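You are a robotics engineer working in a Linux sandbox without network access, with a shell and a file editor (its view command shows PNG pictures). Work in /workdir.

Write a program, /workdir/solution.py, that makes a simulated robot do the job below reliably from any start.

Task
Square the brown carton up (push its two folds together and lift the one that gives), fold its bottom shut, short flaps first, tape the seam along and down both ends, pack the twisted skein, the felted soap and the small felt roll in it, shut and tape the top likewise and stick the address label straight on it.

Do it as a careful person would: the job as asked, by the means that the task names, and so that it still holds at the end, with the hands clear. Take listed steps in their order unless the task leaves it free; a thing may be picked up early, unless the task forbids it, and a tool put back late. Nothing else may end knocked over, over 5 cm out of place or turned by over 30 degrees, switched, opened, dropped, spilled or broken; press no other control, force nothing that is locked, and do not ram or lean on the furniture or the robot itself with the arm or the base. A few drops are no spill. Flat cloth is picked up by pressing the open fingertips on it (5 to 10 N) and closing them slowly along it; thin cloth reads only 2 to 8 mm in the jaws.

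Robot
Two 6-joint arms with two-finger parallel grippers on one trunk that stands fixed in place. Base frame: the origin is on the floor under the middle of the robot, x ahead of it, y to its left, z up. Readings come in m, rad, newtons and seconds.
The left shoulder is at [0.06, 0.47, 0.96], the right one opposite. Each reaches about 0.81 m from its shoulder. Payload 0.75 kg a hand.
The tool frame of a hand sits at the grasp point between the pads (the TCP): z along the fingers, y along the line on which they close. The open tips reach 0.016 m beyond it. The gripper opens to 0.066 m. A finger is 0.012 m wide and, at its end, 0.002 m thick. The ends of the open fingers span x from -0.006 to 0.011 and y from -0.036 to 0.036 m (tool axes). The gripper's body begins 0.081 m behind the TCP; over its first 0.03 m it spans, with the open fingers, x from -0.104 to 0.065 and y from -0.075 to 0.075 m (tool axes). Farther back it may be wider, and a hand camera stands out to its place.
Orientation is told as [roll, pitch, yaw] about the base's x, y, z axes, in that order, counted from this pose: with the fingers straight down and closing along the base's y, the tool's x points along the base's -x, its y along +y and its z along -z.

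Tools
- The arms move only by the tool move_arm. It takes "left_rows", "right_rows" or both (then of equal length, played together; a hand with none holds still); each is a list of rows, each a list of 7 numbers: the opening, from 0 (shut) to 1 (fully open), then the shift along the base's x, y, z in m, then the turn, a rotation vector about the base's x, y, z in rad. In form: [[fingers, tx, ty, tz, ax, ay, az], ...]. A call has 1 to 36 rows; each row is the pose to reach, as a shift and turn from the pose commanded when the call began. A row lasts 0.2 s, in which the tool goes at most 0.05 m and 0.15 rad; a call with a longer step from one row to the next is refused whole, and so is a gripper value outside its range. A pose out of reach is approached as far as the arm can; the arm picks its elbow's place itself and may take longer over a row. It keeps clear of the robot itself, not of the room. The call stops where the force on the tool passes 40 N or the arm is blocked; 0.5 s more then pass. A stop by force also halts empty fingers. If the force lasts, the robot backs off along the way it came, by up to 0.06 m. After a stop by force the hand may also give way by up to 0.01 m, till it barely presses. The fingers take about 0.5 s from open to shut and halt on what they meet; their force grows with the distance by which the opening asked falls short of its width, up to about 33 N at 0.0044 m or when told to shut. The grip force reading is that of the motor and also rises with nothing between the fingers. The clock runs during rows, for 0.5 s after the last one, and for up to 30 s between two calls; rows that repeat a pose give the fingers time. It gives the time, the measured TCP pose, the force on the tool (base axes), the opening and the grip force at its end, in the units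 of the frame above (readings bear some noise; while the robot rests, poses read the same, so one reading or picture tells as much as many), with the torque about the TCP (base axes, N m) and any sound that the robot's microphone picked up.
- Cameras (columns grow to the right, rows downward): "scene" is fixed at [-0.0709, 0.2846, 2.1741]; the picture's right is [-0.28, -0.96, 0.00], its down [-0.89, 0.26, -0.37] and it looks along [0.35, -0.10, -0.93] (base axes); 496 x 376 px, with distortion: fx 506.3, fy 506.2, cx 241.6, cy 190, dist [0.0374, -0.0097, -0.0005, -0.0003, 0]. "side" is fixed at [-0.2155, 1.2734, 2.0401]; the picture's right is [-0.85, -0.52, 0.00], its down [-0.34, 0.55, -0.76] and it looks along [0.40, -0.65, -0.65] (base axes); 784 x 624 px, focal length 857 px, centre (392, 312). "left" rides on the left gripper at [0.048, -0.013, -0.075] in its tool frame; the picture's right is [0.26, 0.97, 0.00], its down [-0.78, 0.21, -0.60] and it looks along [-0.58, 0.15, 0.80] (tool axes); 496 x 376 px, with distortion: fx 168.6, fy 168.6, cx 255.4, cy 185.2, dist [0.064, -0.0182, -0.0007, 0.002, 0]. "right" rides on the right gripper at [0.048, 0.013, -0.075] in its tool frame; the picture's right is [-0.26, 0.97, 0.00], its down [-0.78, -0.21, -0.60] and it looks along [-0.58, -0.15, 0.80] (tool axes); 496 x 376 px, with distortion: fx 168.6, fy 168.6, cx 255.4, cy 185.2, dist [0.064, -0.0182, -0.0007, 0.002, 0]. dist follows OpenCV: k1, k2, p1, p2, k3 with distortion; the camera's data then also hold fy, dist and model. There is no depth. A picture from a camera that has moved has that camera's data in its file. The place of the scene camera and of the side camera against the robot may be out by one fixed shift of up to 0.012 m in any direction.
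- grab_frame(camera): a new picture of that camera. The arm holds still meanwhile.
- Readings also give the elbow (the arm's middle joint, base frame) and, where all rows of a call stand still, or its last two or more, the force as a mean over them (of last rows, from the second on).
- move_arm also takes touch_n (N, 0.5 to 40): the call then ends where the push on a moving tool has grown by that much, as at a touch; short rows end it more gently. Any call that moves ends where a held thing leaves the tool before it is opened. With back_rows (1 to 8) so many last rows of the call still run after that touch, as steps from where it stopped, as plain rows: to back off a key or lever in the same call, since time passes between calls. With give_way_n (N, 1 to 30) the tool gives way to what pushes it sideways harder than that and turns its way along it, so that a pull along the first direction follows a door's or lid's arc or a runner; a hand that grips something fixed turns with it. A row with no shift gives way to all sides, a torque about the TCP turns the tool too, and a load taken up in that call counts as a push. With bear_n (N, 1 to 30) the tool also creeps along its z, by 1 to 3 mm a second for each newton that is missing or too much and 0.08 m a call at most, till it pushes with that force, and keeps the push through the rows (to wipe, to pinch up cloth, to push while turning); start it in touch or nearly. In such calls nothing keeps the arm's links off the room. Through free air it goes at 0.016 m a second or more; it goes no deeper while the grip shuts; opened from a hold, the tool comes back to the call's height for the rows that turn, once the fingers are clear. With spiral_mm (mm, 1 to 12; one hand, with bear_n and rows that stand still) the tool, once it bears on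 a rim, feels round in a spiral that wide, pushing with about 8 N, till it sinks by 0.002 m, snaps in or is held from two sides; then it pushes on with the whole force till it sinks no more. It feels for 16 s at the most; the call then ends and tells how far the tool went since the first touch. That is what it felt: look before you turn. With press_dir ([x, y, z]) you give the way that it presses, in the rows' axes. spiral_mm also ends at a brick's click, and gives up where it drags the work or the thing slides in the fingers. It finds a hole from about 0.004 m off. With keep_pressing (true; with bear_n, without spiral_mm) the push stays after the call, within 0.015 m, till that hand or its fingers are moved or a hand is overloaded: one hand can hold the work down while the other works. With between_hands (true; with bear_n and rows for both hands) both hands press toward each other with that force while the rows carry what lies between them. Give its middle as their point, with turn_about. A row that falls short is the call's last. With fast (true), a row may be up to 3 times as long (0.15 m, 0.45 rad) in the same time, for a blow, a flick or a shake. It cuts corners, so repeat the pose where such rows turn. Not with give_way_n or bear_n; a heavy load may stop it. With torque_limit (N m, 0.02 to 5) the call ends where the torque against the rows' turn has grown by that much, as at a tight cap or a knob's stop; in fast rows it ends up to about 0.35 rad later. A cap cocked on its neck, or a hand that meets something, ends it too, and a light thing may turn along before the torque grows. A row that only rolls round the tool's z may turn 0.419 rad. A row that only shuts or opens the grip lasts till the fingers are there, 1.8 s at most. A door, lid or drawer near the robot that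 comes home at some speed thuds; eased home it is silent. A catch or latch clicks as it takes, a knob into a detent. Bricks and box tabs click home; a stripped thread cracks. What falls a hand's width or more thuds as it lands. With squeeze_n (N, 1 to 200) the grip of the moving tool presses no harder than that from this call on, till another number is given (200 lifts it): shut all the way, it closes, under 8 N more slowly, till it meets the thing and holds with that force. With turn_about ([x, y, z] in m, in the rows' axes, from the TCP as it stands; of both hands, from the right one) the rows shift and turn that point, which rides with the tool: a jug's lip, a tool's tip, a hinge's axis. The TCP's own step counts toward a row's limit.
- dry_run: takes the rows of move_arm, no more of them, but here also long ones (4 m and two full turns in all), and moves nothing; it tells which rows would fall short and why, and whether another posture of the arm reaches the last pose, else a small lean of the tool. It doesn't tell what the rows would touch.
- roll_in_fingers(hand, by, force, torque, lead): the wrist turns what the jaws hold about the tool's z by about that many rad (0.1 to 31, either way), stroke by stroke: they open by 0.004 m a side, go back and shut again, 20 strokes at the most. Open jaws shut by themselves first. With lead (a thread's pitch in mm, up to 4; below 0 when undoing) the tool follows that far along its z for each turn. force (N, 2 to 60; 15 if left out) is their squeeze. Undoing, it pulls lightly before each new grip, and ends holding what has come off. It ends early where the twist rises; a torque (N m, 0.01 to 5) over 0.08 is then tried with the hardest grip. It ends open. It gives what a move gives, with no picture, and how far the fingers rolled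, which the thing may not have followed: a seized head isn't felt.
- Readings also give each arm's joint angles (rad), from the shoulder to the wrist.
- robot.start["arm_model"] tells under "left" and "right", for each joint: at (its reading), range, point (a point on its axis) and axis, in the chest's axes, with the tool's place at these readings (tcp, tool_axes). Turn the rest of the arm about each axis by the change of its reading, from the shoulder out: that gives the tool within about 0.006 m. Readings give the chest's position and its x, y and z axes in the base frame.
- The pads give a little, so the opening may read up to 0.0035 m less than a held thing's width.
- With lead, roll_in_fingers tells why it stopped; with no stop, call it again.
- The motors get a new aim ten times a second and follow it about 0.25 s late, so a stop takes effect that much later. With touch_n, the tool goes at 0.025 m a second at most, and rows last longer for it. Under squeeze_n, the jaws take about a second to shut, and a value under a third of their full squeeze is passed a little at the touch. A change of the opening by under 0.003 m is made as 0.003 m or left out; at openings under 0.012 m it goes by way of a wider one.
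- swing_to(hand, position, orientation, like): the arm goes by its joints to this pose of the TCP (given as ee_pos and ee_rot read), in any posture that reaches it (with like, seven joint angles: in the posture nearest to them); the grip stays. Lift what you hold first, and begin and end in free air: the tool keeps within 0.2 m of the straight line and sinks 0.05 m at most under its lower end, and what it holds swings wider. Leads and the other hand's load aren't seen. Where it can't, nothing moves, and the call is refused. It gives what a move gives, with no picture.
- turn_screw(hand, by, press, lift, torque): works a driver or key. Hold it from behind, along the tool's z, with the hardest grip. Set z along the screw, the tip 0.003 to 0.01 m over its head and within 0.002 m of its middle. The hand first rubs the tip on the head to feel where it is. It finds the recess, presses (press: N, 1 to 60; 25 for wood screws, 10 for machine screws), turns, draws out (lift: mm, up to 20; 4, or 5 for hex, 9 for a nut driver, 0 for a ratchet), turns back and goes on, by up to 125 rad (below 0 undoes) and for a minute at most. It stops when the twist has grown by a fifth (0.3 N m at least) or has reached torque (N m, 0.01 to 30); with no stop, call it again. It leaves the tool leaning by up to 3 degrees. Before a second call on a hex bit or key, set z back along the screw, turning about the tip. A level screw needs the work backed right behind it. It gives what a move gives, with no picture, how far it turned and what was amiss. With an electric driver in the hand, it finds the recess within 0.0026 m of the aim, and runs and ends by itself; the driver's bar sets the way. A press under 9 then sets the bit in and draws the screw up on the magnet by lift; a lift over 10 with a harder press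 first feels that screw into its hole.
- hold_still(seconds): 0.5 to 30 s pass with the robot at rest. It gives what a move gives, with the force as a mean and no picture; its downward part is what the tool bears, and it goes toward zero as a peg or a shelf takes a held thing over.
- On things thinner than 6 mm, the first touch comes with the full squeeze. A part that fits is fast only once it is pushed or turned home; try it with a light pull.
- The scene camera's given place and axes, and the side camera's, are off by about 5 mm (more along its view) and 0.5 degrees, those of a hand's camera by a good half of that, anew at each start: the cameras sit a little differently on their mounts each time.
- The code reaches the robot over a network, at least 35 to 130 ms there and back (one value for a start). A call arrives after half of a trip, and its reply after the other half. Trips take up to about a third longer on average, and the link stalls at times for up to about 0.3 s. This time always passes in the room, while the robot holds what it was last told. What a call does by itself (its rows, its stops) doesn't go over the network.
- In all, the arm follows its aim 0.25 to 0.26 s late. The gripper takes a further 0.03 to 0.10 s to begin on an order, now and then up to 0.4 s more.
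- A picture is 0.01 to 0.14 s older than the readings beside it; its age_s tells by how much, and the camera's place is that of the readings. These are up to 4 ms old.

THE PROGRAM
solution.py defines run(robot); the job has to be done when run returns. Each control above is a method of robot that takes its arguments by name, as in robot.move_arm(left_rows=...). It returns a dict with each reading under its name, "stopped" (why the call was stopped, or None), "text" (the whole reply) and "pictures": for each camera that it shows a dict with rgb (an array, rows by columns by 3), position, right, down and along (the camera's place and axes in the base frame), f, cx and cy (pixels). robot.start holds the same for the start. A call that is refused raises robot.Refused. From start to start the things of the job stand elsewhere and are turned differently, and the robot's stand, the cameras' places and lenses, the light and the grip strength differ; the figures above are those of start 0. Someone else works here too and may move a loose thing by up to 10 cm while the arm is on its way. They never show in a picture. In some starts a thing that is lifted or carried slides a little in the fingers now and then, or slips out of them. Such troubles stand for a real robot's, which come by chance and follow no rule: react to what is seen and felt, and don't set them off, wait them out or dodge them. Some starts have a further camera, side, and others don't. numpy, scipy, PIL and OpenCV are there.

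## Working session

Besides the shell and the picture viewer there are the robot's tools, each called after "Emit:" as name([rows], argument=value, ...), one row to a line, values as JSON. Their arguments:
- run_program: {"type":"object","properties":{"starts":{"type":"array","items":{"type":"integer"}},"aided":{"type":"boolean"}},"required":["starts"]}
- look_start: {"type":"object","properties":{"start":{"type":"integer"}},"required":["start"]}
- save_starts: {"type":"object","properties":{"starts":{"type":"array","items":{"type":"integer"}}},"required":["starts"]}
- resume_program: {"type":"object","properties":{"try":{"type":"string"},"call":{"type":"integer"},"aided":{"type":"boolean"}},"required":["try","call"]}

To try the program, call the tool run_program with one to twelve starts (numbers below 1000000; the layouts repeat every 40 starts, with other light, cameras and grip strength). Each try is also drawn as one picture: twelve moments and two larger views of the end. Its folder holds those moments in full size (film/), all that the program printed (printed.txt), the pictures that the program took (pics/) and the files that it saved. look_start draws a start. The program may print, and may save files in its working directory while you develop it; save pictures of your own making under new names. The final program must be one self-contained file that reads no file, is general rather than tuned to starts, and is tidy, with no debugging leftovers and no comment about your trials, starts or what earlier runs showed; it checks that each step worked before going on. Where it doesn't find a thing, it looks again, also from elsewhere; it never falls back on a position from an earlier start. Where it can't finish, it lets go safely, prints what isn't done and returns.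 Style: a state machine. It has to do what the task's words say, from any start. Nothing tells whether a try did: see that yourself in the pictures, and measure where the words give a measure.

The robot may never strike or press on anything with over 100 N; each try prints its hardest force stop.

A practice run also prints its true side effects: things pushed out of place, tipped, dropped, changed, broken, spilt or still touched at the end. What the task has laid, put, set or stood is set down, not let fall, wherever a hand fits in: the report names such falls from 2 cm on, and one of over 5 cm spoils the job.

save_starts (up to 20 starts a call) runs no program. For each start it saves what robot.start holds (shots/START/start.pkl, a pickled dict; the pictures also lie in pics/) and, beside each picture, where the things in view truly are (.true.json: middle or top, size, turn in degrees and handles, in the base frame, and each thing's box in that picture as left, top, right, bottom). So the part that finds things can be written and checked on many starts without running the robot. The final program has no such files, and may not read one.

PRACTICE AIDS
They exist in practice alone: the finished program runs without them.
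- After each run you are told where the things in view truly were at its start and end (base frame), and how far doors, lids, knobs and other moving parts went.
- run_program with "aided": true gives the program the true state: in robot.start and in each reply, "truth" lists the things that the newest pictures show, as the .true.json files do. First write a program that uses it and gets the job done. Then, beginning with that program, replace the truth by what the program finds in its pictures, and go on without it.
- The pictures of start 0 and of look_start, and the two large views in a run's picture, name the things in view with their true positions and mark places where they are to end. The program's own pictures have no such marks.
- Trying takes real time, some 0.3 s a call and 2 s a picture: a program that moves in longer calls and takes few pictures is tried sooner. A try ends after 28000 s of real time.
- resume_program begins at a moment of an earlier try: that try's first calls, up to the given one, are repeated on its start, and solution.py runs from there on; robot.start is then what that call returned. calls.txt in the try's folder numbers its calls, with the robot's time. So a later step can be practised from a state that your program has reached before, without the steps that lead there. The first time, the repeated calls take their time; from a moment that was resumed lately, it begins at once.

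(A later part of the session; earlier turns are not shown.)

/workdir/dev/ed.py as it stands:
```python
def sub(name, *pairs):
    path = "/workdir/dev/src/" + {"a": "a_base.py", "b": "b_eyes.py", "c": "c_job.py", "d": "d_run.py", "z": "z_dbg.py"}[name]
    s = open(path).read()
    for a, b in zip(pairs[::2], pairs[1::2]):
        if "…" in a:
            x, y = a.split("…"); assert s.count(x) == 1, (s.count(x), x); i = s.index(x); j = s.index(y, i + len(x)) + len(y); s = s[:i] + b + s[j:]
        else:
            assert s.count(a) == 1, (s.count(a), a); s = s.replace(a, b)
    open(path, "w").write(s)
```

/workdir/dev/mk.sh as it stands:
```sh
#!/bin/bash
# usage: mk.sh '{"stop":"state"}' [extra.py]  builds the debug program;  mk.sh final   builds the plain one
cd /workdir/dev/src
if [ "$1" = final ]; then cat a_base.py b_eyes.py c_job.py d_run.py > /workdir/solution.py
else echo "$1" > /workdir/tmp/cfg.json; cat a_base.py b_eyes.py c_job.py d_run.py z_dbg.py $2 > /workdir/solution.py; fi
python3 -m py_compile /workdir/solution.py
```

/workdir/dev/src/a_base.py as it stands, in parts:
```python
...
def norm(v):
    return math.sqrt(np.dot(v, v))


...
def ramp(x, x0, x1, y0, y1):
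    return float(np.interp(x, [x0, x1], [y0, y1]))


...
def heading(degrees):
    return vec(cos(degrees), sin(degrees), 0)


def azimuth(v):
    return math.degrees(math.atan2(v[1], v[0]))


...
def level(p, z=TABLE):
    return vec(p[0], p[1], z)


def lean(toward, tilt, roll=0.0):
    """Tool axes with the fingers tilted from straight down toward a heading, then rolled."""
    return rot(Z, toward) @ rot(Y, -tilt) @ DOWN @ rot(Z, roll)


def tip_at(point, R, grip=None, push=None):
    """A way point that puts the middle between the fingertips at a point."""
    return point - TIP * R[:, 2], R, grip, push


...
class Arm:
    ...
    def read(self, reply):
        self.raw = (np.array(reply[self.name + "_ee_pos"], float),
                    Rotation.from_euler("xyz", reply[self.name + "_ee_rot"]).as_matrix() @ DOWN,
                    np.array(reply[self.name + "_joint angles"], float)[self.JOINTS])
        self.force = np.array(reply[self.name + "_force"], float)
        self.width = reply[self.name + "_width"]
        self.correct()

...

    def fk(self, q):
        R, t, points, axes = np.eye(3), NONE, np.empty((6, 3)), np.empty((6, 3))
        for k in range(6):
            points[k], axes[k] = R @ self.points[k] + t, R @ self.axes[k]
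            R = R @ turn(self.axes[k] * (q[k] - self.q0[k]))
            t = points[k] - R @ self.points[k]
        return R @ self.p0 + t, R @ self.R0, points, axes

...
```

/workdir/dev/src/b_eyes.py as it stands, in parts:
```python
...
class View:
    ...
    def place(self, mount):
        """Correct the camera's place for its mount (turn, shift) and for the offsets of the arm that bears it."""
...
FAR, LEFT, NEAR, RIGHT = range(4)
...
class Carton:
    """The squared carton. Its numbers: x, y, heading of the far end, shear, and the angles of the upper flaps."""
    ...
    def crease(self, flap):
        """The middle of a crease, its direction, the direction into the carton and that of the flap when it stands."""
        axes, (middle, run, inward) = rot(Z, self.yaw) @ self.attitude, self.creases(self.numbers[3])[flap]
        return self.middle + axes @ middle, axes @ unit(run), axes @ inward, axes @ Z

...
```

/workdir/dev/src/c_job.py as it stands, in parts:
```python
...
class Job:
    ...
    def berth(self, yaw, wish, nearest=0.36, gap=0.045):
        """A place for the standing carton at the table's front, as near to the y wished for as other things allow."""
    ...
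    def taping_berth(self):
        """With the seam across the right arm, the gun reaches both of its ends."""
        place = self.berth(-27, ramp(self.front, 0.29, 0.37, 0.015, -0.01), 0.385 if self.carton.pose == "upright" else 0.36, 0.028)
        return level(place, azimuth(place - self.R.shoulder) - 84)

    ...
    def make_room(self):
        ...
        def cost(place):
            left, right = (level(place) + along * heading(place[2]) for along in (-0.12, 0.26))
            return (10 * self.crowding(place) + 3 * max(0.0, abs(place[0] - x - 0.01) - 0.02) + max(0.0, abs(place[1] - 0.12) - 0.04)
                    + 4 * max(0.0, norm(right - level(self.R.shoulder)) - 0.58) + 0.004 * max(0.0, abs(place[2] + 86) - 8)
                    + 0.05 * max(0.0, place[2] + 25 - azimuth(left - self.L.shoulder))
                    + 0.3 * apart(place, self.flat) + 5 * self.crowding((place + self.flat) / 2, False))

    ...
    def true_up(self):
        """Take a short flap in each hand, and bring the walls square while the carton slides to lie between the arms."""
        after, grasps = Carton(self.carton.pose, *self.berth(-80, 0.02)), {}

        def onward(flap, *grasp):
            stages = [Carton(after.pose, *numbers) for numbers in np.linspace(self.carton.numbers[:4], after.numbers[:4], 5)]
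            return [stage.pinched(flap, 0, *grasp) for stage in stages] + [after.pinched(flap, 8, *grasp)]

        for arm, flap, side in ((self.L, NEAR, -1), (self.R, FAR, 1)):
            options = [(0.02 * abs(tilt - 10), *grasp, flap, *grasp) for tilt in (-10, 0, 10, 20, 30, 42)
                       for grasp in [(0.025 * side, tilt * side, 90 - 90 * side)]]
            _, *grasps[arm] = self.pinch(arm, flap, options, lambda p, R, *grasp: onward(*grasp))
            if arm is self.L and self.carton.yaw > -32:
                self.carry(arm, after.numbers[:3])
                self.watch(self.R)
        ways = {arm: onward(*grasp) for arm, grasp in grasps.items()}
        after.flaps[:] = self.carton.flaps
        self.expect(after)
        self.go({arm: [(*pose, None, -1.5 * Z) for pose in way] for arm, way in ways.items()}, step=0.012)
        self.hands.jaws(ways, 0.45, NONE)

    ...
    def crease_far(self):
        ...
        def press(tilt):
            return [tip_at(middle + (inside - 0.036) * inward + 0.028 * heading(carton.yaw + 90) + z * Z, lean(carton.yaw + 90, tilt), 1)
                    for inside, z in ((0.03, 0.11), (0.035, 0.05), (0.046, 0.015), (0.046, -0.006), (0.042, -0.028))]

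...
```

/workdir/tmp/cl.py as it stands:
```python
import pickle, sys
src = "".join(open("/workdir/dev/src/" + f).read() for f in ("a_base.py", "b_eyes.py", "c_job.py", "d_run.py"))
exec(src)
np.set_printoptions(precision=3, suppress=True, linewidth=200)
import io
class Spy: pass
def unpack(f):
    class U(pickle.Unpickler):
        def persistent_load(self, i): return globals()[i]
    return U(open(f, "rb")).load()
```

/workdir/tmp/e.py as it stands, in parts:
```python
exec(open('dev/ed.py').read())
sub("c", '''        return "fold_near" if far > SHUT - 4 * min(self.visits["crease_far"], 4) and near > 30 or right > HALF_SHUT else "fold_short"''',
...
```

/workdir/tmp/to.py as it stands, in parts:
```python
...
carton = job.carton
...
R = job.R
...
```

```bash
cd /workdir && dev/lg.sh 145_start106 64 109 170 | grep -v "  fit"; cat dev/lg.sh; grep -h -A1 "== crease_far" runs/14[345]_*/log.txt | grep choose | awk '{print $3}' | sort | uniq -c
```

```text
== stand_up 64
 choose left [-0.015, 55.0, 180.0, -55.0] [1.2 0.2 2.3 -0.9 0.8 1.9] 1.17
 [65 122s travel:539] l [0.297 0.2 0.832] e[0 0 -1] r0 F[0 0 2] w0.066
 fit 68 lying 0.458 0.098 -88 sh-3 q0.82 -1,-1,1@3/-0 -2,-1,1@3/0 -2,-1,0@3/0 -2,0,0@-1/0 0s
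 FIT 68 lyi 0.458 0.098 -88 sh-3 q0.82 -1,-1,1@3/-0 -2,-1,1@3/0 -2,-1,0@3/0 -2,0,0@-1/0
 [69 124s pinch:1562] l [0.369 0.202 0.815] e[1 0 -1] r0 F[-4 4 2] w0.066
 [70 126s jaws:409] l [0.37 0.201 0.815] e[2 0 -1] r0 F[-3 4 3] w0.0024
 [71 131s set_down:1592] l [0.39 0.132 0.986] e[1 1 1] r1 F[-6 4 -1] w0.0022
 [72 133s set_down:1593] l [0.401 0.129 0.964] e[3 1 15] r2 F[-1 4 20] w0.0024
 [73 134s jaws:409] l [0.399 0.129 0.946] e[1 0 -3] r1 F[-9 4 -1] w0.066
 [74 135s let_go:1575] l [0.423 0.144 0.993] e[0 1 -1] r1 F[-10 4 -2] w0.066
 [75 142s travel:539] l [0.414 0.209 1.102] e[1 0 -1] r0 F[6 -2 4] w0.066 r [0.412 -0.128 1.104] e[-1 1 1] r0 F[-6 -4 -5] w0.0656
 fit 78 bottom up 0.462 0.035 -55 sh-9 q0.49 ? ? 7,-8,-0@-6/1 -27,-30,-0@15/0 1s
 fit 78 lying 0.459 0.096 -90 sh-6 q0.35 ? ? ? ? 1s
 fit 78 bottom up 0.483 0.071 -33 sh-24 q0.90 -0,-3,-0@3/-0 -0,-1,-0@1/0 0,-1,-0@2/1 -1,-2,-0@1/0 3s
 fit 78 lying 0.452 0.071 -104 sh-4 q0.42 ? ? ? ? 3s
 FIT 78 bot 0.483 0.071 -33 sh-24 q0.90 -0,-3,-0@3/-0 -0,-1,-0@1/0 0,-1,-0@2/1 -1,-2,-0@1/0
== fold_short 78
 choose left [-0.025, -10.0, 180.0, 2.0, -0.025, -10.0, 180.0] [0.8 0.4 1. -0.2 1.7 1.4] 0.29
 [79 156s travel:539] l [0.416 0.141 1.022] e[0 0 0] r0 F[-5 6 -2] w0.066
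 fit 82 bottom up 0.483 0.073 -34 sh-23 q0.87 -1,-2,-0@1/-0 -0,-0,-0@3/0 1,1,-0@5/1 -1,-1,-0@-1/0 0s
 FIT 82 bot 0.483 0.073 -34 sh-23 q0.87 -1,-2,-0@1/-0 -0,-0,-0@3/0 1,1,-0@5/1 -1,-1,-0@-1/0
 [83 158s pinch:1562] l [0.418 0.145 0.943] e[0 0 1] r0 F[1 0 2] w0.066
 [84 160s jaws:409] l [0.418 0.145 0.941] e[0 0 -2] r0 F[2 -4 5] w0.0022
 choose right [0.025, 42.0, 0.0, 0.0, 0.025, 42.0, 0.0] [0.8 0.8 0.6 -0.2 1. 0.3] 5.74
 [85 163s travel:539] r [0.565 0.009 1.01] e[-1 2 1] r1 F[-9 -9 -3] w0.0656
 fit 88 bottom up 0.479 0.074 -34 sh-22 q0.83 -3,-2,-0@0/-0 -2,0,-0@4/0 -3,2,-0@6/1 -4,0,-0@1/0 0s
 FIT 88 bot 0.479 0.074 -34 sh-22 q0.83 -3,-2,-0@0/-0 -2,0,-0@4/0 -3,2,-0@6/1 -4,0,-0@1/0
 [89 166s pinch:1562] r [0.588 0.017 0.942] e[1 -1 2] r0 F[-11 -10 -2] w0.0656
 REACH pinch:1562 right short 0.022 to [0.577 0.013 0.952] q [0.8 0.94 0.58 -0.25 0.93 0.28]
 [90 167s jaws:409] r [0.584 0.021 0.938] e[-2 3 -2] r0 F[-1 1 1] w0.0024
 [91 172s true_up:1659] l [0.45 0.154 0.941] e[-2 -1 -1] r0 F[-6 6 -2] w0.0022 r [0.494 -0.044 0.942] e[-1 0 -3] r1 F[-4 -7 -1] w0.0022
 REACH true_up:1659 right short 0.020 to [0.484 -0.044 0.958] q [0.97 0.6 1.2 -0.72 0.99 1.03]
 [92 173s jaws:409] l [0.452 0.155 0.942] e[0 -1 0] r0 F[-7 6 -1] w0.0293 r [0.494 -0.045 0.943] e[-1 -1 -3] r0 F[-3 -6 -2] w0.0293
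 [93 178s fold_short:1681] l [0.464 0.098 0.908] e[5 3 0] r1 F[3 -2 7] w0.0288 r [0.473 0.013 0.905] e[-1 0 -2] r0 F[-1 1 4] w0.029
 REACH fold_short:1681 right short 0.008 to [0.473 0.006 0.922] q [0.78 0.77 0.89 0.28 1.09 0.56]
 [94 181s leave_flap:1693] r [0.493 -0.086 1.001] e[2 -1 -6] r1 F[10 7 2] w0.0293
 fit 97 bottom up 0.448 0.051 -75 sh-1 q0.83 -9,-4,-0@53/50 -5,-3,-0@-2/-2 -1,-1,-0@98/98 -5,-2,-0@3/-1 0s
 fit 97 bottom up 0.486 0.069 -36 sh-21 q0.44 ? 23,36,-0@1/-2 -23,-24,-0@2/98 42,-6,-0@5/-1 0s
 FIT 97 bot 0.448 0.051 -75 sh-1 q0.83 -9,-4,-0@53/50 -5,-3,-0@-2/-2 -1,-1,-0@98/98 -5,-2,-0@3/-1
 tips [-41. 26. -10.] [145. 9. 87.]
== crease_far 97
 choose right [26.0] [0.8 0.7 0.7 -0.2 1.4 0.6] 0.99
 [98 185s travel:539] r [0.503 -0.051 1.019] e[-1 0 1] r0 F[-8 -8 -4] w0.066
 [99 186s crease_far:1705] r [0.504 -0.047 0.95] e[1 -1 -8] r1 F[6 7 2] w0.066
 [100 189s crease_far:1706] r [0.509 -0.031 0.924] e[7 7 43] r5 F[6 6 30] w0.066
 [101 190s crease_far:1707] r [0.507 -0.032 0.925] e[5 8 45] r5 F[3 6 23] w0.026
 [102 192s jaws:409] r [0.506 -0.033 0.925] e[4 7 45] r5 F[5 7 24] w0.013
 [103 193s jaws:409] r [0.505 -0.033 0.925] e[3 7 44] r6 F[-2 0 21] w0.066
 [104 195s crease_far:1710] r [0.504 -0.05 1.022] e[0 1 4] r0 F[-8 -9 -4] w0.066
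 [105 198s leave_flap:1693] l [0.435 0.192 1.006] e[-1 -1 -1] r1 F[7 -4 1] w0.0293
 [106 204s travel:539] l [0.403 0.22 1.103] e[0 -1 0] r0 F[2 -1 -2] w0.066 r [0.405 -0.118 1.102] e[2 0 0] r0 F[6 5 5] w0.066
 fit 109 bottom up 0.453 0.057 -72 sh1 q0.90 -0,-2,-0@54/50 0,-1,-0@-2/-1 1,-1,-0@61/59 -0,-1,-0@-2/-1 1s
 FIT 109 bot 0.453 0.057 -72 sh1 q0.90 -0,-2,-0@54/50 0,-1,-0@-2/-1 1,-1,-0@61/59 -0,-1,-0@-2/-1
#!/bin/bash
# lg.sh run from to : log between calls
awk -v a=$2 -v b=$3 '/^== /{n=$3} n>=a && n<b' /workdir/runs/$1/log.txt | sed 's/  */ /g; s/\[ /[/g; s/ \]/]/g' | cut -c1-${4:-170}
     27 [12.0]
      6 [18.0]
     11 [26.0]
     16 [6.0]
```

```bash
cd /workdir && for f in runs/1[34]*_*/log.txt; do grep -A6 "== crease_far" $f | awk -v f=${f:5:12} '/choose/{t=$3; c=$NF; n=0} /crease_far:/{n++; if(n==2 && (t=="[26.0]"||t=="[18.0]")) {s=$0; sub(/.*\] e/,"e",s); print f,t,c,s}}'; done | cut -c1-90 | grep -v 145_start106
```

```text
130_start23/ [26.0] 0.84 e[0 1 4] r0 F[2 2 6] w0.0656
132_start25/ [18.0] 0.53 e[0 2 5] r1 F[2 3 5] w0.066
132_start30/ [18.0] 0.39 e[1 2 5] r1 F[0 1 7] w0.066
132_start34/ [18.0] 0.51 e[-1  2  5] r1 F[-1  1  6] w0.0655
132_start36/ [26.0] 1.00 e[0 1 8] r1 F[1 2 4] w0.066
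137_start40/ [18.0] 0.47 e[1 0 5] r1 F[1 2 7] w0.0655
137_start53/ [26.0] 0.55 e[11  6 37] r6 F[ 5  4 29] w0.0655
137_start53/ [26.0] 0.55 e[ 2  7 15] r2 F[ 1  1 14] w0.0655
140_start80/ [18.0] 0.46 e[1 3 6] r1 F[2 1 6] w0.0659
140_start84/ [26.0] 0.59 e[1 3 6] r1 F[1 0 6] w0.0659
140_start85/ [18.0] 0.39 e[1 1 4] r1 F[0 2 6] w0.0659
140_start86/ [18.0] 0.49 e[0 4 5] r1 F[0 0 6] w0.0655
140_start88/ [18.0] 0.47 e[0 2 3] r1 F[-1  0  5] w0.0659
140_start93/ [26.0] 0.55 e[5 0 4] r1 F[1 2 6] w0.0657
143_start84/ [26.0] 0.55 e[1 1 5] r1 F[0 2 7] w0.0659
143_start91/ [26.0] 10.22   REACH crease_far:1703 right short 0.034 to [0.488 0.023 1.033]
143_start91/ [26.0] 0.75 e[1 3 7] r1 F[2 2 7] w0.066
144_start101 [18.0] 0.44 e[1 2 5] r1 F[1 2 7] w0.0659
144_start102 [26.0] 0.55 e[3 0 5] r1 F[1 1 6] w0.0655
144_start103 [18.0] 0.42 e[1 2 6] r1 F[1 2 6] w0.0661
144_start94/ [18.0] 0.53 e[0 2 4] r1 F[0 2 6] w0.066
144_start98/ [26.0] 0.55 e[1 2 5] r1 F[0 0 6] w0.0659
145_start102 [26.0] 0.55 e[2 1 4] r1 F[0 1 6] w0.0655
145_start105 [18.0] 0.46 e[1 3 5] r1 F[1 2 6] w0.0658
145_start111 [18.0] 0.49 e[2 2 6] r1 F[1 2 6] w0.0661
145_start114 [18.0] 0.50 e[0 1 5] r1 F[0 2 7] w0.066
```

```bash
cd /workdir && python3 - <<'E'
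exec(open('dev/ed.py').read())
sub("c",'''        place = self.berth(-27, ramp(self.front…- 84)
''','''        place = self.berth(ramp(self.front, 0.33, 0.38, -27, -35), ramp(self.front, 0.29, 0.37, 0.015, -0.01),
                           0.385 if self.carton.pose == "upright" else 0.36, 0.028)
        return level(place, azimuth(place - self.R.shoulder) - ramp(self.R.range_to(place), 0.62, 0.65, 84, 87.5))
''',
'''        after, grasps = Carton(self.carton.pose, *self.berth(-80, 0.02)), {}
''','''        yaw = ramp(self.R.range_to(self.berth(-80, 0.02)), 0.61, 0.65, -80, -98)
        after, grasps = Carton(self.carton.pose, *self.berth(yaw, 0.02)), {}
''',
'''if arm is self.L and self.carton.yaw > -32:''','''if arm is self.L and (self.carton.yaw > -32 or self.R.range_to(self.carton.crease(FAR)[0]) > 0.66):''',
'''            return [tip_at(middle + (inside - 0.036) * inward + 0.028 * heading(carton.yaw + 90) + z * Z, lean(carton.yaw + 90, tilt), 1)
''','''            aside = ramp(tilt, 18, 26, 0.028, 0.038) * heading(carton.yaw + 90)
            return [tip_at(middle + (inside - 0.036) * inward + aside + z * Z, lean(carton.yaw + 90, tilt), 1)
''',
"norm(right - level(self.R.shoulder)) - 0.58","self.R.range_to(right) - 0.58")
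sub("a",'''    def fk(self, q):''','''    def range_to(self, place):
        """The level distance from the shoulder."""
        return norm(place[:2] - self.shoulder[:2])

    def fk(self, q):''')
E
cat > tmp/b106.py <<'E'
exec(open('/workdir/tmp/cl.py').read())
import glob
state, j = unpack('/workdir/runs/145_start106/state078.pkl')
print(j.taping_berth(), j.berth(-96,0.02))
for d in sorted(glob.glob('/workdir/runs/14[345]_start*')):
    for f in sorted(glob.glob(d+'/state*.pkl'))[3:]:
        st,j=unpack(f)
        if st=="fold_short": print(d[-3:], round(j.carton.yaw), round(j.R.range_to(j.carton.crease(FAR)[0]),2), end="; "); break
E
python3 tmp/b106.py; dev/mk.sh '{"max":8,"lines":2}'
```

```text
[  0.464   0.06  -34.849] [  0.439   0.035 -96.   ]
t79 -47 0.59; t84 -47 0.59; t89 -49 0.58; t90 -46 0.59; t91 -36 0.65; t92 -48 0.58; 100 -49 0.59; 101 -48 0.61; 102 -46 0.6; 103 -36 0.66; t94 -48 0.59; t95 -48 0.58; t96 -49 0.58; t97 -46 0.58; t98 -54 0.57; t99 -51 0.57; 102 -50 0.59; 104 -49 0.58; 105 -48 0.62; 106 -33 0.7; 107 -50 0.58; 108 -49 0.58; 109 -48 0.58; 110 -46 0.59; 111 -32 0.67; 112 -49 0.58; 113 -50 0.57; 114 -49 0.61; 
```

```bash
cd /workdir && sed -i 's/crease(FAR)\[0\]) > 0.66)/crease(FAR)[0]) > 0.64)/' dev/src/c_job.py && dev/mk.sh '{"max":8,"lines":2}'
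```

```text
(no output)
```

Emit:
run_program(starts=[106,114,115,116,117,118,119,146], aided=true)

```text
start 106: the program ran to its end; ended at 826 s after 467 calls; force stops 8, the hardest at 40 N; side effects: none; picture: runs/146_start106/film.png
truly, at the start (base frame, m): twisted skein middle [0.528, 0.482, 0.758], turned 81.0 degrees; brown carton inside top [0.455, 0.195, 0.813], turned -87.0 degrees; felted soap middle [0.633, 0.456, 0.756], turned -113.0 degrees; small felt roll middle [0.55, 0.367, 0.759], turned 1.0 degrees; address label middle [0.498, -0.323, 0.815], turned -75.0 degrees; brown carton back bottom flap middle [0.421, 0.053, 0.751], turned to 0.0 degrees (shut 90.0, open 0.0); brown carton back wall middle [0.507, 0.058, 0.751], turned to 178.0 degrees (shut 90.0, open 0.0); brown carton front bottom flap middle [0.414, 0.193, 0.742], turned to 0.0 degrees (shut 90.0, open 0.0); brown carton back top flap middle [0.593, 0.062, 0.751], turned to 0.0 degrees (shut 90.0, open 0.0); brown carton left bottom flap middle [0.416, 0.228, 0.748], turned to 0.0 degrees (shut 90.0, open 0.0); brown carton left wall middle [0.498, 0.232, 0.748], turned to 2.0 degrees (shut 90.0, open 0.0); teal tape gun middle [0.643, -0.107, 0.769], turned 7.0 degrees; label feeder middle [0.523, -0.317, 0.777], turned -75.0 degrees; brown carton front top flap middle [0.586, 0.202, 0.742], turned to 0.0 degrees (shut 90.0, open 0.0); brown carton left top flap middle [0.58, 0.236, 0.748], turned to 0.0 degrees (shut 90.0, open 0.0)
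truly, at the end (base frame, m): brown carton middle [0.425, -0.007, 0.861], turned -30.0 degrees; twisted skein middle [0.528, 0.482, 0.758], turned 81.0 degrees; brown carton inside top [0.46, 0.055, 0.906], turned -30.0 degrees; felted soap middle [0.633, 0.456, 0.756], turned -113.0 degrees; small felt roll middle [0.55, 0.367, 0.759], turned 1.0 degrees; address label middle [0.498, -0.323, 0.815], turned -75.0 degrees; brown carton front bottom flap middle [0.439, 0.018, 0.934], turned to 52.7 degrees (shut 90.0, open 0.0); brown carton back bottom flap middle [0.488, 0.09, 0.934], turned to 53.2 degrees (shut 90.0, open 0.0); brown carton left bottom flap middle [0.401, 0.088, 0.909], turned to 88.7 degrees (shut 90.0, open 0.0); brown carton right bottom flap middle [0.526, 0.02, 0.909], turned to 89.1 degrees (shut 90.0, open 0.0); brown carton left wall middle [0.371, 0.107, 0.861], turned to 87.3 degrees (shut 90.0, open 0.0); brown carton back wall middle [0.502, 0.114, 0.861], turned to 92.7 degrees (shut 90.0, open 0.0); brown carton right wall middle [0.556, 0.0, 0.861], turned to 87.3 degrees (shut 90.0, open 0.0); brown carton left top flap middle [0.371, 0.107, 0.779], turned to 1.0 degrees (shut 90.0, open 0.0); brown carton front top flap middle [0.425, -0.006, 0.775], turned to 1.4 degrees (shut 90.0, open 0.0); brown carton back top flap middle [0.502, 0.114, 0.775], turned to 1.3 degrees (shut 90.0, open 0.0)
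truly, parts that move: brown carton back bottom flap turns from 90 (shut) to 0 (open) degrees: 0 at the start, -0.6 to 90.3 on the way, 53.2 at the end; brown carton back wall turns from 90 (shut) to 0 (open) degrees: 178 at the start, 45 to 178 on the way, 92.7 at the end; brown carton front bottom flap turns from 90 (shut) to 0 (open) degrees: 0 at the start, -5.3 to 90.7 on the way, 52.7 at the end; brown carton back top flap turns from 90 (shut) to 0 (open) degrees: 0 at the start, -0.3 to 2.1 on the way, 1.3 at the end; brown carton left bottom flap turns from 90 (shut) to 0 (open) degrees: 0 at the start, -2.2 to 103.3 on the way, 88.7 at the end; brown carton left wall turns from 90 (shut) to 0 (open) degrees: 2 at the start, 2 to 135 on the way, 87.3 at the end; brown carton front top flap turns from 90 (shut) to 0 (open) degrees: 0 at the start, -0.5 to 11.3 on the way, 1.4 at the end; brown carton left top flap turns from 90 (shut) to 0 (open) degrees: 0 at the start, -2.7 to 1.4 on the way, 1 at the end
  0.78  0.18  0.96 -0.78]
  REACH square:1543 right short 0.018 to [ 0.45  -0.072  0.97 ] q [ 0.79  0.82  0.58 -0.    1.74 -0.8 ]
  choose right [-0.035, 10.0, 0.0, -0.035, 10.0, 0.0] [ 1.   0.7  0.6  0.   1.7 -0.5] 4.48
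  FIT 146 bot 0.446 0.045 -36 sh0 q0.71 -0,-3,-0@92/93 -2,0,-0@0/-1 0,-1,-0@103/103 2,-4,-0@91/91
  STOP 164 in row 8 (right hand): the force on the tool passed its limit at 40 N (the reading
take_gun: stopped in row 8 (right hand): the force on the tool passed its limit at 40 N (the readings are from after the stop); the commanded pose is now the measured one
  STOP 200 in row 8 (right hand): the force on the tool passed its limit at 40 N (the reading
take_gun: stopped in row 8 (right hand): the force on the tool passed its limit at 40 N (the readings are from after the stop); the commanded pose is now the measured one
take_gun: stopped in row 8 (right hand): the force on the tool passed its limit at 40 N (the readings are from after the stop); the commanded pose is now the measured one
take_gun: stopped in row 8 (right hand): the force on the tool passed its limit at 40 N (the readings are from after the stop); the commanded pose is now the measured one
take_gun: stopped in row 8 (right hand): the force on the tool passed its limit at 40 N (the readings are from after the stop); the commanded pose is now the measured one
take_gun: stopped in row 8 (right hand): the force on the tool passed its limit at 40 N (the readings are from after the stop); the commanded pose is now the measured one
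take_gun: stopped in row 8 (right hand): the force on the tool passed its limit at 40 N (the readings are from after the stop); the commanded pose is now the measured one
take_gun: stopped in row 8 (right hand): the force on the tool passed its limit at 40 N (the readings are from after the stop); the commanded pose is now the measured one
survey@0 make_room@31 slide@31 inspect_lying@37 make_room@41 square@41 inspect_lying@60 stand_up@64 short@78 crease_far@103 near@117 right@140 left@149 take_gun@156 recover@164 inspect@175 right@179 left@185 take_gun@192 recover@200 inspect@211 shove@215 right@233 left@239 take_gun@246 recover@254 inspect@265 right@269 left@275 take_gun@282 recover@290 inspect@301 right@305 left@311 take_gun@318 recover@326 inspect@337 right@341 left@347 take_gun@354 recover@362 inspect@373 right@377 left@383 take_gun@390 recover@398 inspect@409 shove@413 right@431 left@437 take_gun@444 recover@452 inspect@463 right@467 -> fold_right

start 114: the program ran to its end; ended at 977 s after 560 calls; force stops 0; side effects: none; picture: runs/146_start114/film.png
truly, at the start (base frame, m): brown carton middle [0.46, 0.18, 0.742], turned -91.0 degrees; twisted skein middle [0.441, 0.476, 0.758], turned -12.0 degrees; brown carton inside top [0.416, 0.181, 0.813], turned -91.0 degrees; felted soap middle [0.5, 0.35, 0.756], turned -96.0 degrees; small felt roll middle [0.578, 0.442, 0.759], turned -83.0 degrees; address label middle [0.545, -0.41, 0.815], turned -90.0 degrees; brown carton back bottom flap middle [0.37, 0.042, 0.751], turned to 0.0 degrees (shut 90.0, open 0.0); brown carton back wall middle [0.457, 0.04, 0.751], turned to 178.0 degrees (shut 90.0, open 0.0); brown carton left bottom flap middle [0.379, 0.217, 0.748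], turned to 0.0 degrees (shut 90.0, open 0.0); brown carton front bottom flap middle [0.374, 0.182, 0.742], turned to 0.0 degrees (shut 90.0, open 0.0); brown carton left wall middle [0.461, 0.215, 0.748], turned to 2.0 degrees (shut 90.0, open 0.0); brown carton back top flap middle [0.543, 0.038, 0.751], turned to 0.0 degrees (shut 90.0, open 0.0); brown carton left top flap middle [0.544, 0.213, 0.748], turned to 0.0 degrees (shut 90.0, open 0.0); brown carton front top flap middle [0.547, 0.178, 0.742], turned to 0.0 degrees (shut 90.0, open 0.0); leaflet middle [0.734, 0.32, 0.887], turned -90.0 degrees; teal tape gun middle [0.539, -0.243, 0.769], turned 6.0 degrees
truly, at the end (base frame, m): brown carton middle [0.382, -0.074, 0.792], turned 149.0 degrees; twisted skein middle [0.374, -0.038, 0.766], turned -27.0 degrees; brown carton inside top [0.42, -0.013, 0.748], turned 149.0 degrees; felted soap middle [0.412, 0.027, 0.762], turned -31.0 degrees; small felt roll middle [0.384, -0.002, 0.789], turned -27.0 degrees; address label middle [0.4, -0.026, 0.846], turned -122.0 degrees; brown carton right top flap middle [0.357, 0.027, 0.839], turned to 90.0 degrees (shut 90.0, open 0.0); brown carton front top flap middle [0.401, -0.044, 0.843], turned to 90.3 degrees (shut 90.0, open 0.0); brown carton back top flap middle [0.433, 0.022, 0.843], turned to 90.3 degrees (shut 90.0, open 0.0); brown carton left top flap middle [0.477, -0.049, 0.839], turned to 90.0 degrees (shut 90.0, open 0.0); brown carton right wall middle [0.325, 0.044, 0.792], turned to 87.2 degrees (shut 90.0, open 0.0); brown carton back wall middle [0.451, 0.052, 0.792], turned to 92.8 degrees (shut 90.0, open 0.0); brown carton left wall middle [0.508, -0.066, 0.792], turned to 87.2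 degrees (shut 90.0, open 0.0); brown carton front bottom flap middle [0.401, -0.044, 0.742], turned to 90.0 degrees (shut 90.0, open 0.0); brown carton back bottom flap middle [0.433, 0.022, 0.742], turned to 90.0 degrees (shut 90.0, open 0.0); brown carton left bottom flap middle [0.477, -0.049, 0.745], turned to 89.7 degrees (shut 90.0, open 0.0)
truly, parts that move: brown carton back bottom flap turns from 90 (shut) to 0 (open) degrees: 0 at the start, 0 to 90.4 on the way, 90 at the end; brown carton back wall turns from 90 (shut) to 0 (open) degrees: 178 at the start, 45 to 178 on the way, 92.8 at the end; brown carton left bottom flap turns from 90 (shut) to 0 (open) degrees: 0 at the start, -2.2 to 107.1 on the way, 89.7 at the end; brown carton front bottom flap turns from 90 (shut) to 0 (open) degrees: 0 at the start, -4.7 to 90.5 on the way, 90 at the end; brown carton left wall turns from 90 (shut) to 0 (open) degrees: 2 at the start, 2 to 135 on the way, 87.2 at the end; brown carton back top flap turns from 90 (shut) to 0 (open) degrees: 0 at the start, -34.6 to 90.4 on the way, 90.3 at the end; brown carton left top flap turns from 90 (shut) to 0 (open) degrees: 0 at the start, -1.8 to 172 on the way, 90 at the end; brown carton front top flap turns from 90 (shut) to 0 (open) degrees: 0 at the start, -34.6 to 90.4 on the way, 90.3 at the end
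  STOP 155 in row 9 (right hand): the held thing left the tool; the commanded pose is now the
take_gun: stopped in row 9 (right hand): the held thing left the tool; the commanded pose is now the measured one
survey@0 make_room@31 slide@31 inspect_lying@37 make_room@41 square@41 inspect_lying@60 stand_up@64 short@78 crease_far@97 near@111 right@134 left@140 take_gun@147 recover@155 inspect@160 right@164 left@170 take_gun@177 right_gun@188 tape@191 put_gun@230 check_tape@235 tip_over@243 set_upright@257 spread@271 pick@283 stow@294 pick@306 stow@318 pick@331 stow@344 pick@354 gather@360 short@372 crease_far@397 near@411 right@434 left@440 take_gun@447 right_gun@455 tape@458 put_gun@497 check_tape@502 take_label@513 stick_label@527 press_label@547 -> done

start 115: the program ran to its end; ended at 946 s after 536 calls; force stops 0; side effects: none; picture: runs/146_start115/film.png
truly, at the start (base frame, m): brown carton middle [0.415, 0.16, 0.742], turned -90.0 degrees; twisted skein middle [0.315, 0.43, 0.758], turned -86.0 degrees; brown carton inside top [0.37, 0.16, 0.813], turned -90.0 degrees; felted soap middle [0.4, 0.4, 0.756], turned -96.0 degrees; small felt roll middle [0.514, 0.35, 0.759], turned 106.0 degrees; address label middle [0.445, -0.36, 0.815], turned -90.0 degrees; brown carton back bottom flap middle [0.329, 0.02, 0.751], turned to 0.0 degrees (shut 90.0, open 0.0); brown carton right bottom flap middle [0.333, -0.015, 0.744], turned to -0.0 degrees (shut 90.0, open 0.0); brown carton back wall middle [0.415, 0.02, 0.751], turned to 178.0 degrees (shut 90.0, open 0.0); brown carton right wall middle [0.415, -0.015, 0.744], turned to 2.0 degrees (shut 90.0, open 0.0); brown carton front bottom flap middle [0.329, 0.16, 0.742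], turned to 0.0 degrees (shut 90.0, open 0.0); leaflet middle [0.634, 0.37, 0.887], turned -90.0 degrees; brown carton left bottom flap middle [0.333, 0.195, 0.748], turned to 0.0 degrees (shut 90.0, open 0.0); brown carton left wall middle [0.415, 0.195, 0.748], turned to 2.0 degrees (shut 90.0, open 0.0); brown carton back top flap middle [0.501, 0.02, 0.751], turned to 0.0 degrees (shut 90.0, open 0.0); brown carton right top flap middle [0.497, -0.015, 0.744], turned to -0.0 degrees (shut 90.0, open 0.0)
truly, at the end (base frame, m): brown carton middle [0.357, -0.053, 0.792], turned 151.0 degrees; twisted skein middle [0.346, -0.017, 0.766], turned -33.0 degrees; brown carton inside top [0.392, 0.01, 0.748], turned 151.0 degrees; felted soap middle [0.388, 0.048, 0.762], turned -29.0 degrees; small felt roll middle [0.361, 0.018, 0.785], turned 151.0 degrees; address label middle [0.375, -0.006, 0.845], turned -120.0 degrees; brown carton front top flap middle [0.375, -0.022, 0.843], turned to 90.3 degrees (shut 90.0, open 0.0); brown carton right top flap middle [0.328, 0.047, 0.839], turned to 90.0 degrees (shut 90.0, open 0.0); brown carton back top flap middle [0.404, 0.044, 0.843], turned to 90.3 degrees (shut 90.0, open 0.0); brown carton left top flap middle [0.451, -0.025, 0.837], turned to 92.7 degrees (shut 90.0, open 0.0); brown carton right wall middle [0.296, 0.063, 0.792], turned to 87.2 degrees (shut 90.0, open 0.0); brown carton back wall middle [0.422, 0.075, 0.792], turned to 92.8 degrees (shut 90.0, open 0.0); teal tape gun middle [0.438, -0.202, 0.769], turned 6.0 degrees; brown carton left wall middle [0.483, -0.041, 0.792], turned to 87.2 degrees (shut 90.0, open 0.0); brown carton right bottom flap middle [0.328, 0.047, 0.745], turned to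 89.7 degrees (shut 90.0, open 0.0); brown carton front bottom flap middle [0.375, -0.022, 0.742], turned to 90.0 degrees (shut 90.0, open 0.0)
truly, parts that move: brown carton back bottom flap turns from 90 (shut) to 0 (open) degrees: 0 at the start, 0 to 90.4 on the way, 90 at the end; brown carton right bottom flap turns from 90 (shut) to 0 (open) degrees: -0 at the start, -0.1 to 160.6 on the way, 89.7 at the end; brown carton back wall turns from 90 (shut) to 0 (open) degrees: 178 at the start, 45 to 178 on the way, 92.8 at the end; brown carton right wall turns from 90 (shut) to 0 (open) degrees: 2 at the start, 2 to 135 on the way, 87.2 at the end; brown carton front bottom flap turns from 90 (shut) to 0 (open) degrees: 0 at the start, -4.3 to 90.5 on the way, 90 at the end; brown carton left bottom flap turns from 90 (shut) to 0 (open) degrees: 0 at the start, -2.8 to 104.9 on the way, 89.7 at the end; brown carton left wall turns from 90 (shut) to 0 (open) degrees: 2 at the start, 2 to 135 on the way, 87.2 at the end; brown carton back top flap turns from 90 (shut) to 0 (open) degrees: 0 at the start, -36 to 90.4 on the way, 90.3 at the end
  FIT 229 on  0.354 0.051 1 sh0 q0.83 -2,2,1@-0/-1 -2,-3,-0@-1/0 ? -2,-3,1@8/4
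survey@0 make_room@32 slide@32 inspect_lying@36 make_room@40 square@40 inspect_lying@59 stand_up@63 short@77 crease_far@96 near@110 right@133 left@139 take_gun@146 right_gun@154 tape@159 put_gun@202 check_tape@207 tip_over@215 set_upright@229 spread@243 pick@255 stow@268 pick@280 stow@292 pick@305 stow@315 pick@326 gather@332 short@344 crease_far@369 near@382 right@405 left@411 take_gun@418 right_gun@426 tape@432 put_gun@474 check_tape@479 take_label@491 stick_label@504 press_label@523 -> done

start 116: the program ran to its end; ended at 916 s after 526 calls; force stops 0; side effects: none; picture: runs/146_start116/film.png
truly, at the start (base frame, m): brown carton middle [0.419, 0.108, 0.742], turned -90.0 degrees; twisted skein middle [0.37, 0.472, 0.758], turned -126.0 degrees; brown carton inside top [0.374, 0.109, 0.813], turned -90.0 degrees; felted soap middle [0.417, 0.279, 0.756], turned 95.0 degrees; small felt roll middle [0.512, 0.407, 0.759], turned -46.0 degrees; address label middle [0.485, -0.424, 0.815], turned -94.0 degrees; brown carton back bottom flap middle [0.332, -0.031, 0.751], turned to 0.0 degrees (shut 90.0, open 0.0); brown carton right bottom flap middle [0.335, -0.066, 0.744], turned to -0.0 degrees (shut 90.0, open 0.0); brown carton back wall middle [0.418, -0.032, 0.751], turned to 178.0 degrees (shut 90.0, open 0.0); brown carton back top flap middle [0.504, -0.032, 0.751], turned to 0.0 degrees (shut 90.0, open 0.0); leaflet middle [0.657, 0.323, 0.887], turned -88.0 degrees; brown carton front bottom flap middle [0.333, 0.109, 0.742], turned to 0.0 degrees (shut 90.0, open 0.0); brown carton left bottom flap middle [0.337, 0.144, 0.748], turned to 0.0 degrees (shut 90.0, open 0.0); brown carton left wall middle [0.419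, 0.143, 0.748], turned to 2.0 degrees (shut 90.0, open 0.0); brown carton left top flap middle [0.502, 0.143, 0.748], turned to 0.0 degrees (shut 90.0, open 0.0); brown carton front top flap middle [0.505, 0.108, 0.742], turned to 0.0 degrees (shut 90.0, open 0.0)
truly, at the end (base frame, m): brown carton middle [0.35, -0.056, 0.792], turned 152.0 degrees; twisted skein middle [0.337, -0.019, 0.766], turned -33.0 degrees; brown carton inside top [0.384, 0.007, 0.748], turned 152.0 degrees; felted soap middle [0.377, 0.048, 0.762], turned 148.0 degrees; small felt roll middle [0.352, 0.016, 0.788], turned -31.0 degrees; address label middle [0.367, -0.005, 0.845], turned -120.0 degrees; brown carton right top flap middle [0.32, 0.044, 0.839], turned to 90.0 degrees (shut 90.0, open 0.0); brown carton front top flap middle [0.367, -0.025, 0.843], turned to 90.3 degrees (shut 90.0, open 0.0); brown carton back top flap middle [0.396, 0.042, 0.843], turned to 90.3 degrees (shut 90.0, open 0.0); brown carton left top flap middle [0.443, -0.027, 0.839], turned to 90.0 degrees (shut 90.0, open 0.0); brown carton right wall middle [0.287, 0.059, 0.792], turned to 87.2 degrees (shut 90.0, open 0.0); brown carton back wall middle [0.413, 0.073, 0.792], turned to 92.8 degrees (shut 90.0, open 0.0); brown carton left wall middle [0.476, -0.042, 0.792], turned to 87.2 degrees (shut 90.0, open 0.0); brown carton right bottom flap middle [0.32, 0.044, 0.745], turned to 89.7 degrees (shut 90.0, open 0.0); teal tape gun middle [0.464, -0.282, 0.769], turned 2.0 degrees; brown carton front bottom flap middle [0.367, -0.025, 0.742], turned to 90.0 degrees (shut 90.0, open 0.0)
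truly, parts that move: brown carton back bottom flap turns from 90 (shut) to 0 (open) degrees: 0 at the start, 0 to 90.4 on the way, 90 at the end; brown carton right bottom flap turns from 90 (shut) to 0 (open) degrees: -0 at the start, -0.7 to 160.4 on the way, 89.7 at the end; brown carton back wall turns from 90 (shut) to 0 (open) degrees: 178 at the start, 45 to 178 on the way, 92.8 at the end; brown carton back top flap turns from 90 (shut) to 0 (open) degrees: 0 at the start, -36 to 90.3 on the way, 90.3 at the end; brown carton front bottom flap turns from 90 (shut) to 0 (open) degrees: 0 at the start, -4.3 to 90.7 on the way, 90 at the end; brown carton left bottom flap turns from 90 (shut) to 0 (open) degrees: 0 at the start, -1.5 to 106 on the way, 89.7 at the end; brown carton left wall turns from 90 (shut) to 0 (open) degrees: 2 at the start, 2 to 135 on the way, 87.2 at the end; brown carton left top flap turns from 90 (shut) to 0 (open) degrees: 0 at the start, -2.8 to 161 on the way, 90 at the end
  FIT 139 bot 0.365 0.001 -27 sh-1 q0.68 1,1,1@92/92 0,3,-0@3/1 1,2,1@104/105 3,1,1@90/91
  FIT 142 bot 0.365 0.002 -27 sh-2 q0.68 2,2,1@93/93 1,3,-0@4/1 1,2,1@104/105 2,2,1@90/91
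survey@0 make_room@31 slide@31 inspect_lying@37 make_room@41 square@41 inspect_lying@60 stand_up@64 short@78 crease_far@97 near@110 right@133 left@142 take_gun@153 right_gun@161 tape@166 put_gun@203 check_tape@208 tip_over@216 set_upright@230 spread@244 pick@256 stow@266 pick@278 stow@288 pick@301 stow@311 pick@322 gather@328 short@340 crease_far@365 near@378 right@401 left@407 take_gun@414 right_gun@422 tape@427 put_gun@464 check_tape@469 take_label@480 stick_label@493 press_label@513 -> done

start 117: the program ran to its end; ended at 917 s after 553 calls; force stops 0; side effects: none; picture: runs/146_start117/film.png
truly, at the start (base frame, m): twisted skein middle [0.38, 0.365, 0.758], turned -71.0 degrees; brown carton inside top [0.448, -0.002, 0.813], turned -97.0 degrees; felted soap middle [0.579, 0.317, 0.756], turned -58.0 degrees; small felt roll middle [0.511, 0.186, 0.759], turned -50.0 degrees; address label middle [0.489, -0.518, 0.815], turned -113.0 degrees; brown carton left bottom flap middle [0.415, 0.038, 0.748], turned to 0.0 degrees (shut 90.0, open 0.0); brown carton front bottom flap middle [0.406, 0.003, 0.742], turned to 0.0 degrees (shut 90.0, open 0.0); brown carton back bottom flap middle [0.389, -0.136, 0.751], turned to 0.0 degrees (shut 90.0, open 0.0); brown carton left wall middle [0.496, 0.027, 0.748], turned to 2.0 degrees (shut 90.0, open 0.0); brown carton right bottom flap middle [0.389, -0.171, 0.744], turned to -0.0 degrees (shut 90.0, open 0.0); brown carton back wall middle [0.475, -0.146, 0.751], turned to 178.0 degrees (shut 90.0, open 0.0); brown carton right wall middle [0.47, -0.181, 0.744], turned to 2.0 degrees (shut 90.0, open 0.0); brown carton left top flap middle [0.578, 0.017, 0.748], turned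 to 0.0 degrees (shut 90.0, open 0.0); brown carton front top flap middle [0.578, -0.018, 0.742], turned to 0.0 degrees (shut 90.0, open 0.0); leaflet middle [0.717, 0.164, 0.887], turned -85.0 degrees; brown carton back top flap middle [0.56, -0.157, 0.751], turned to 0.0 degrees (shut 90.0, open 0.0)
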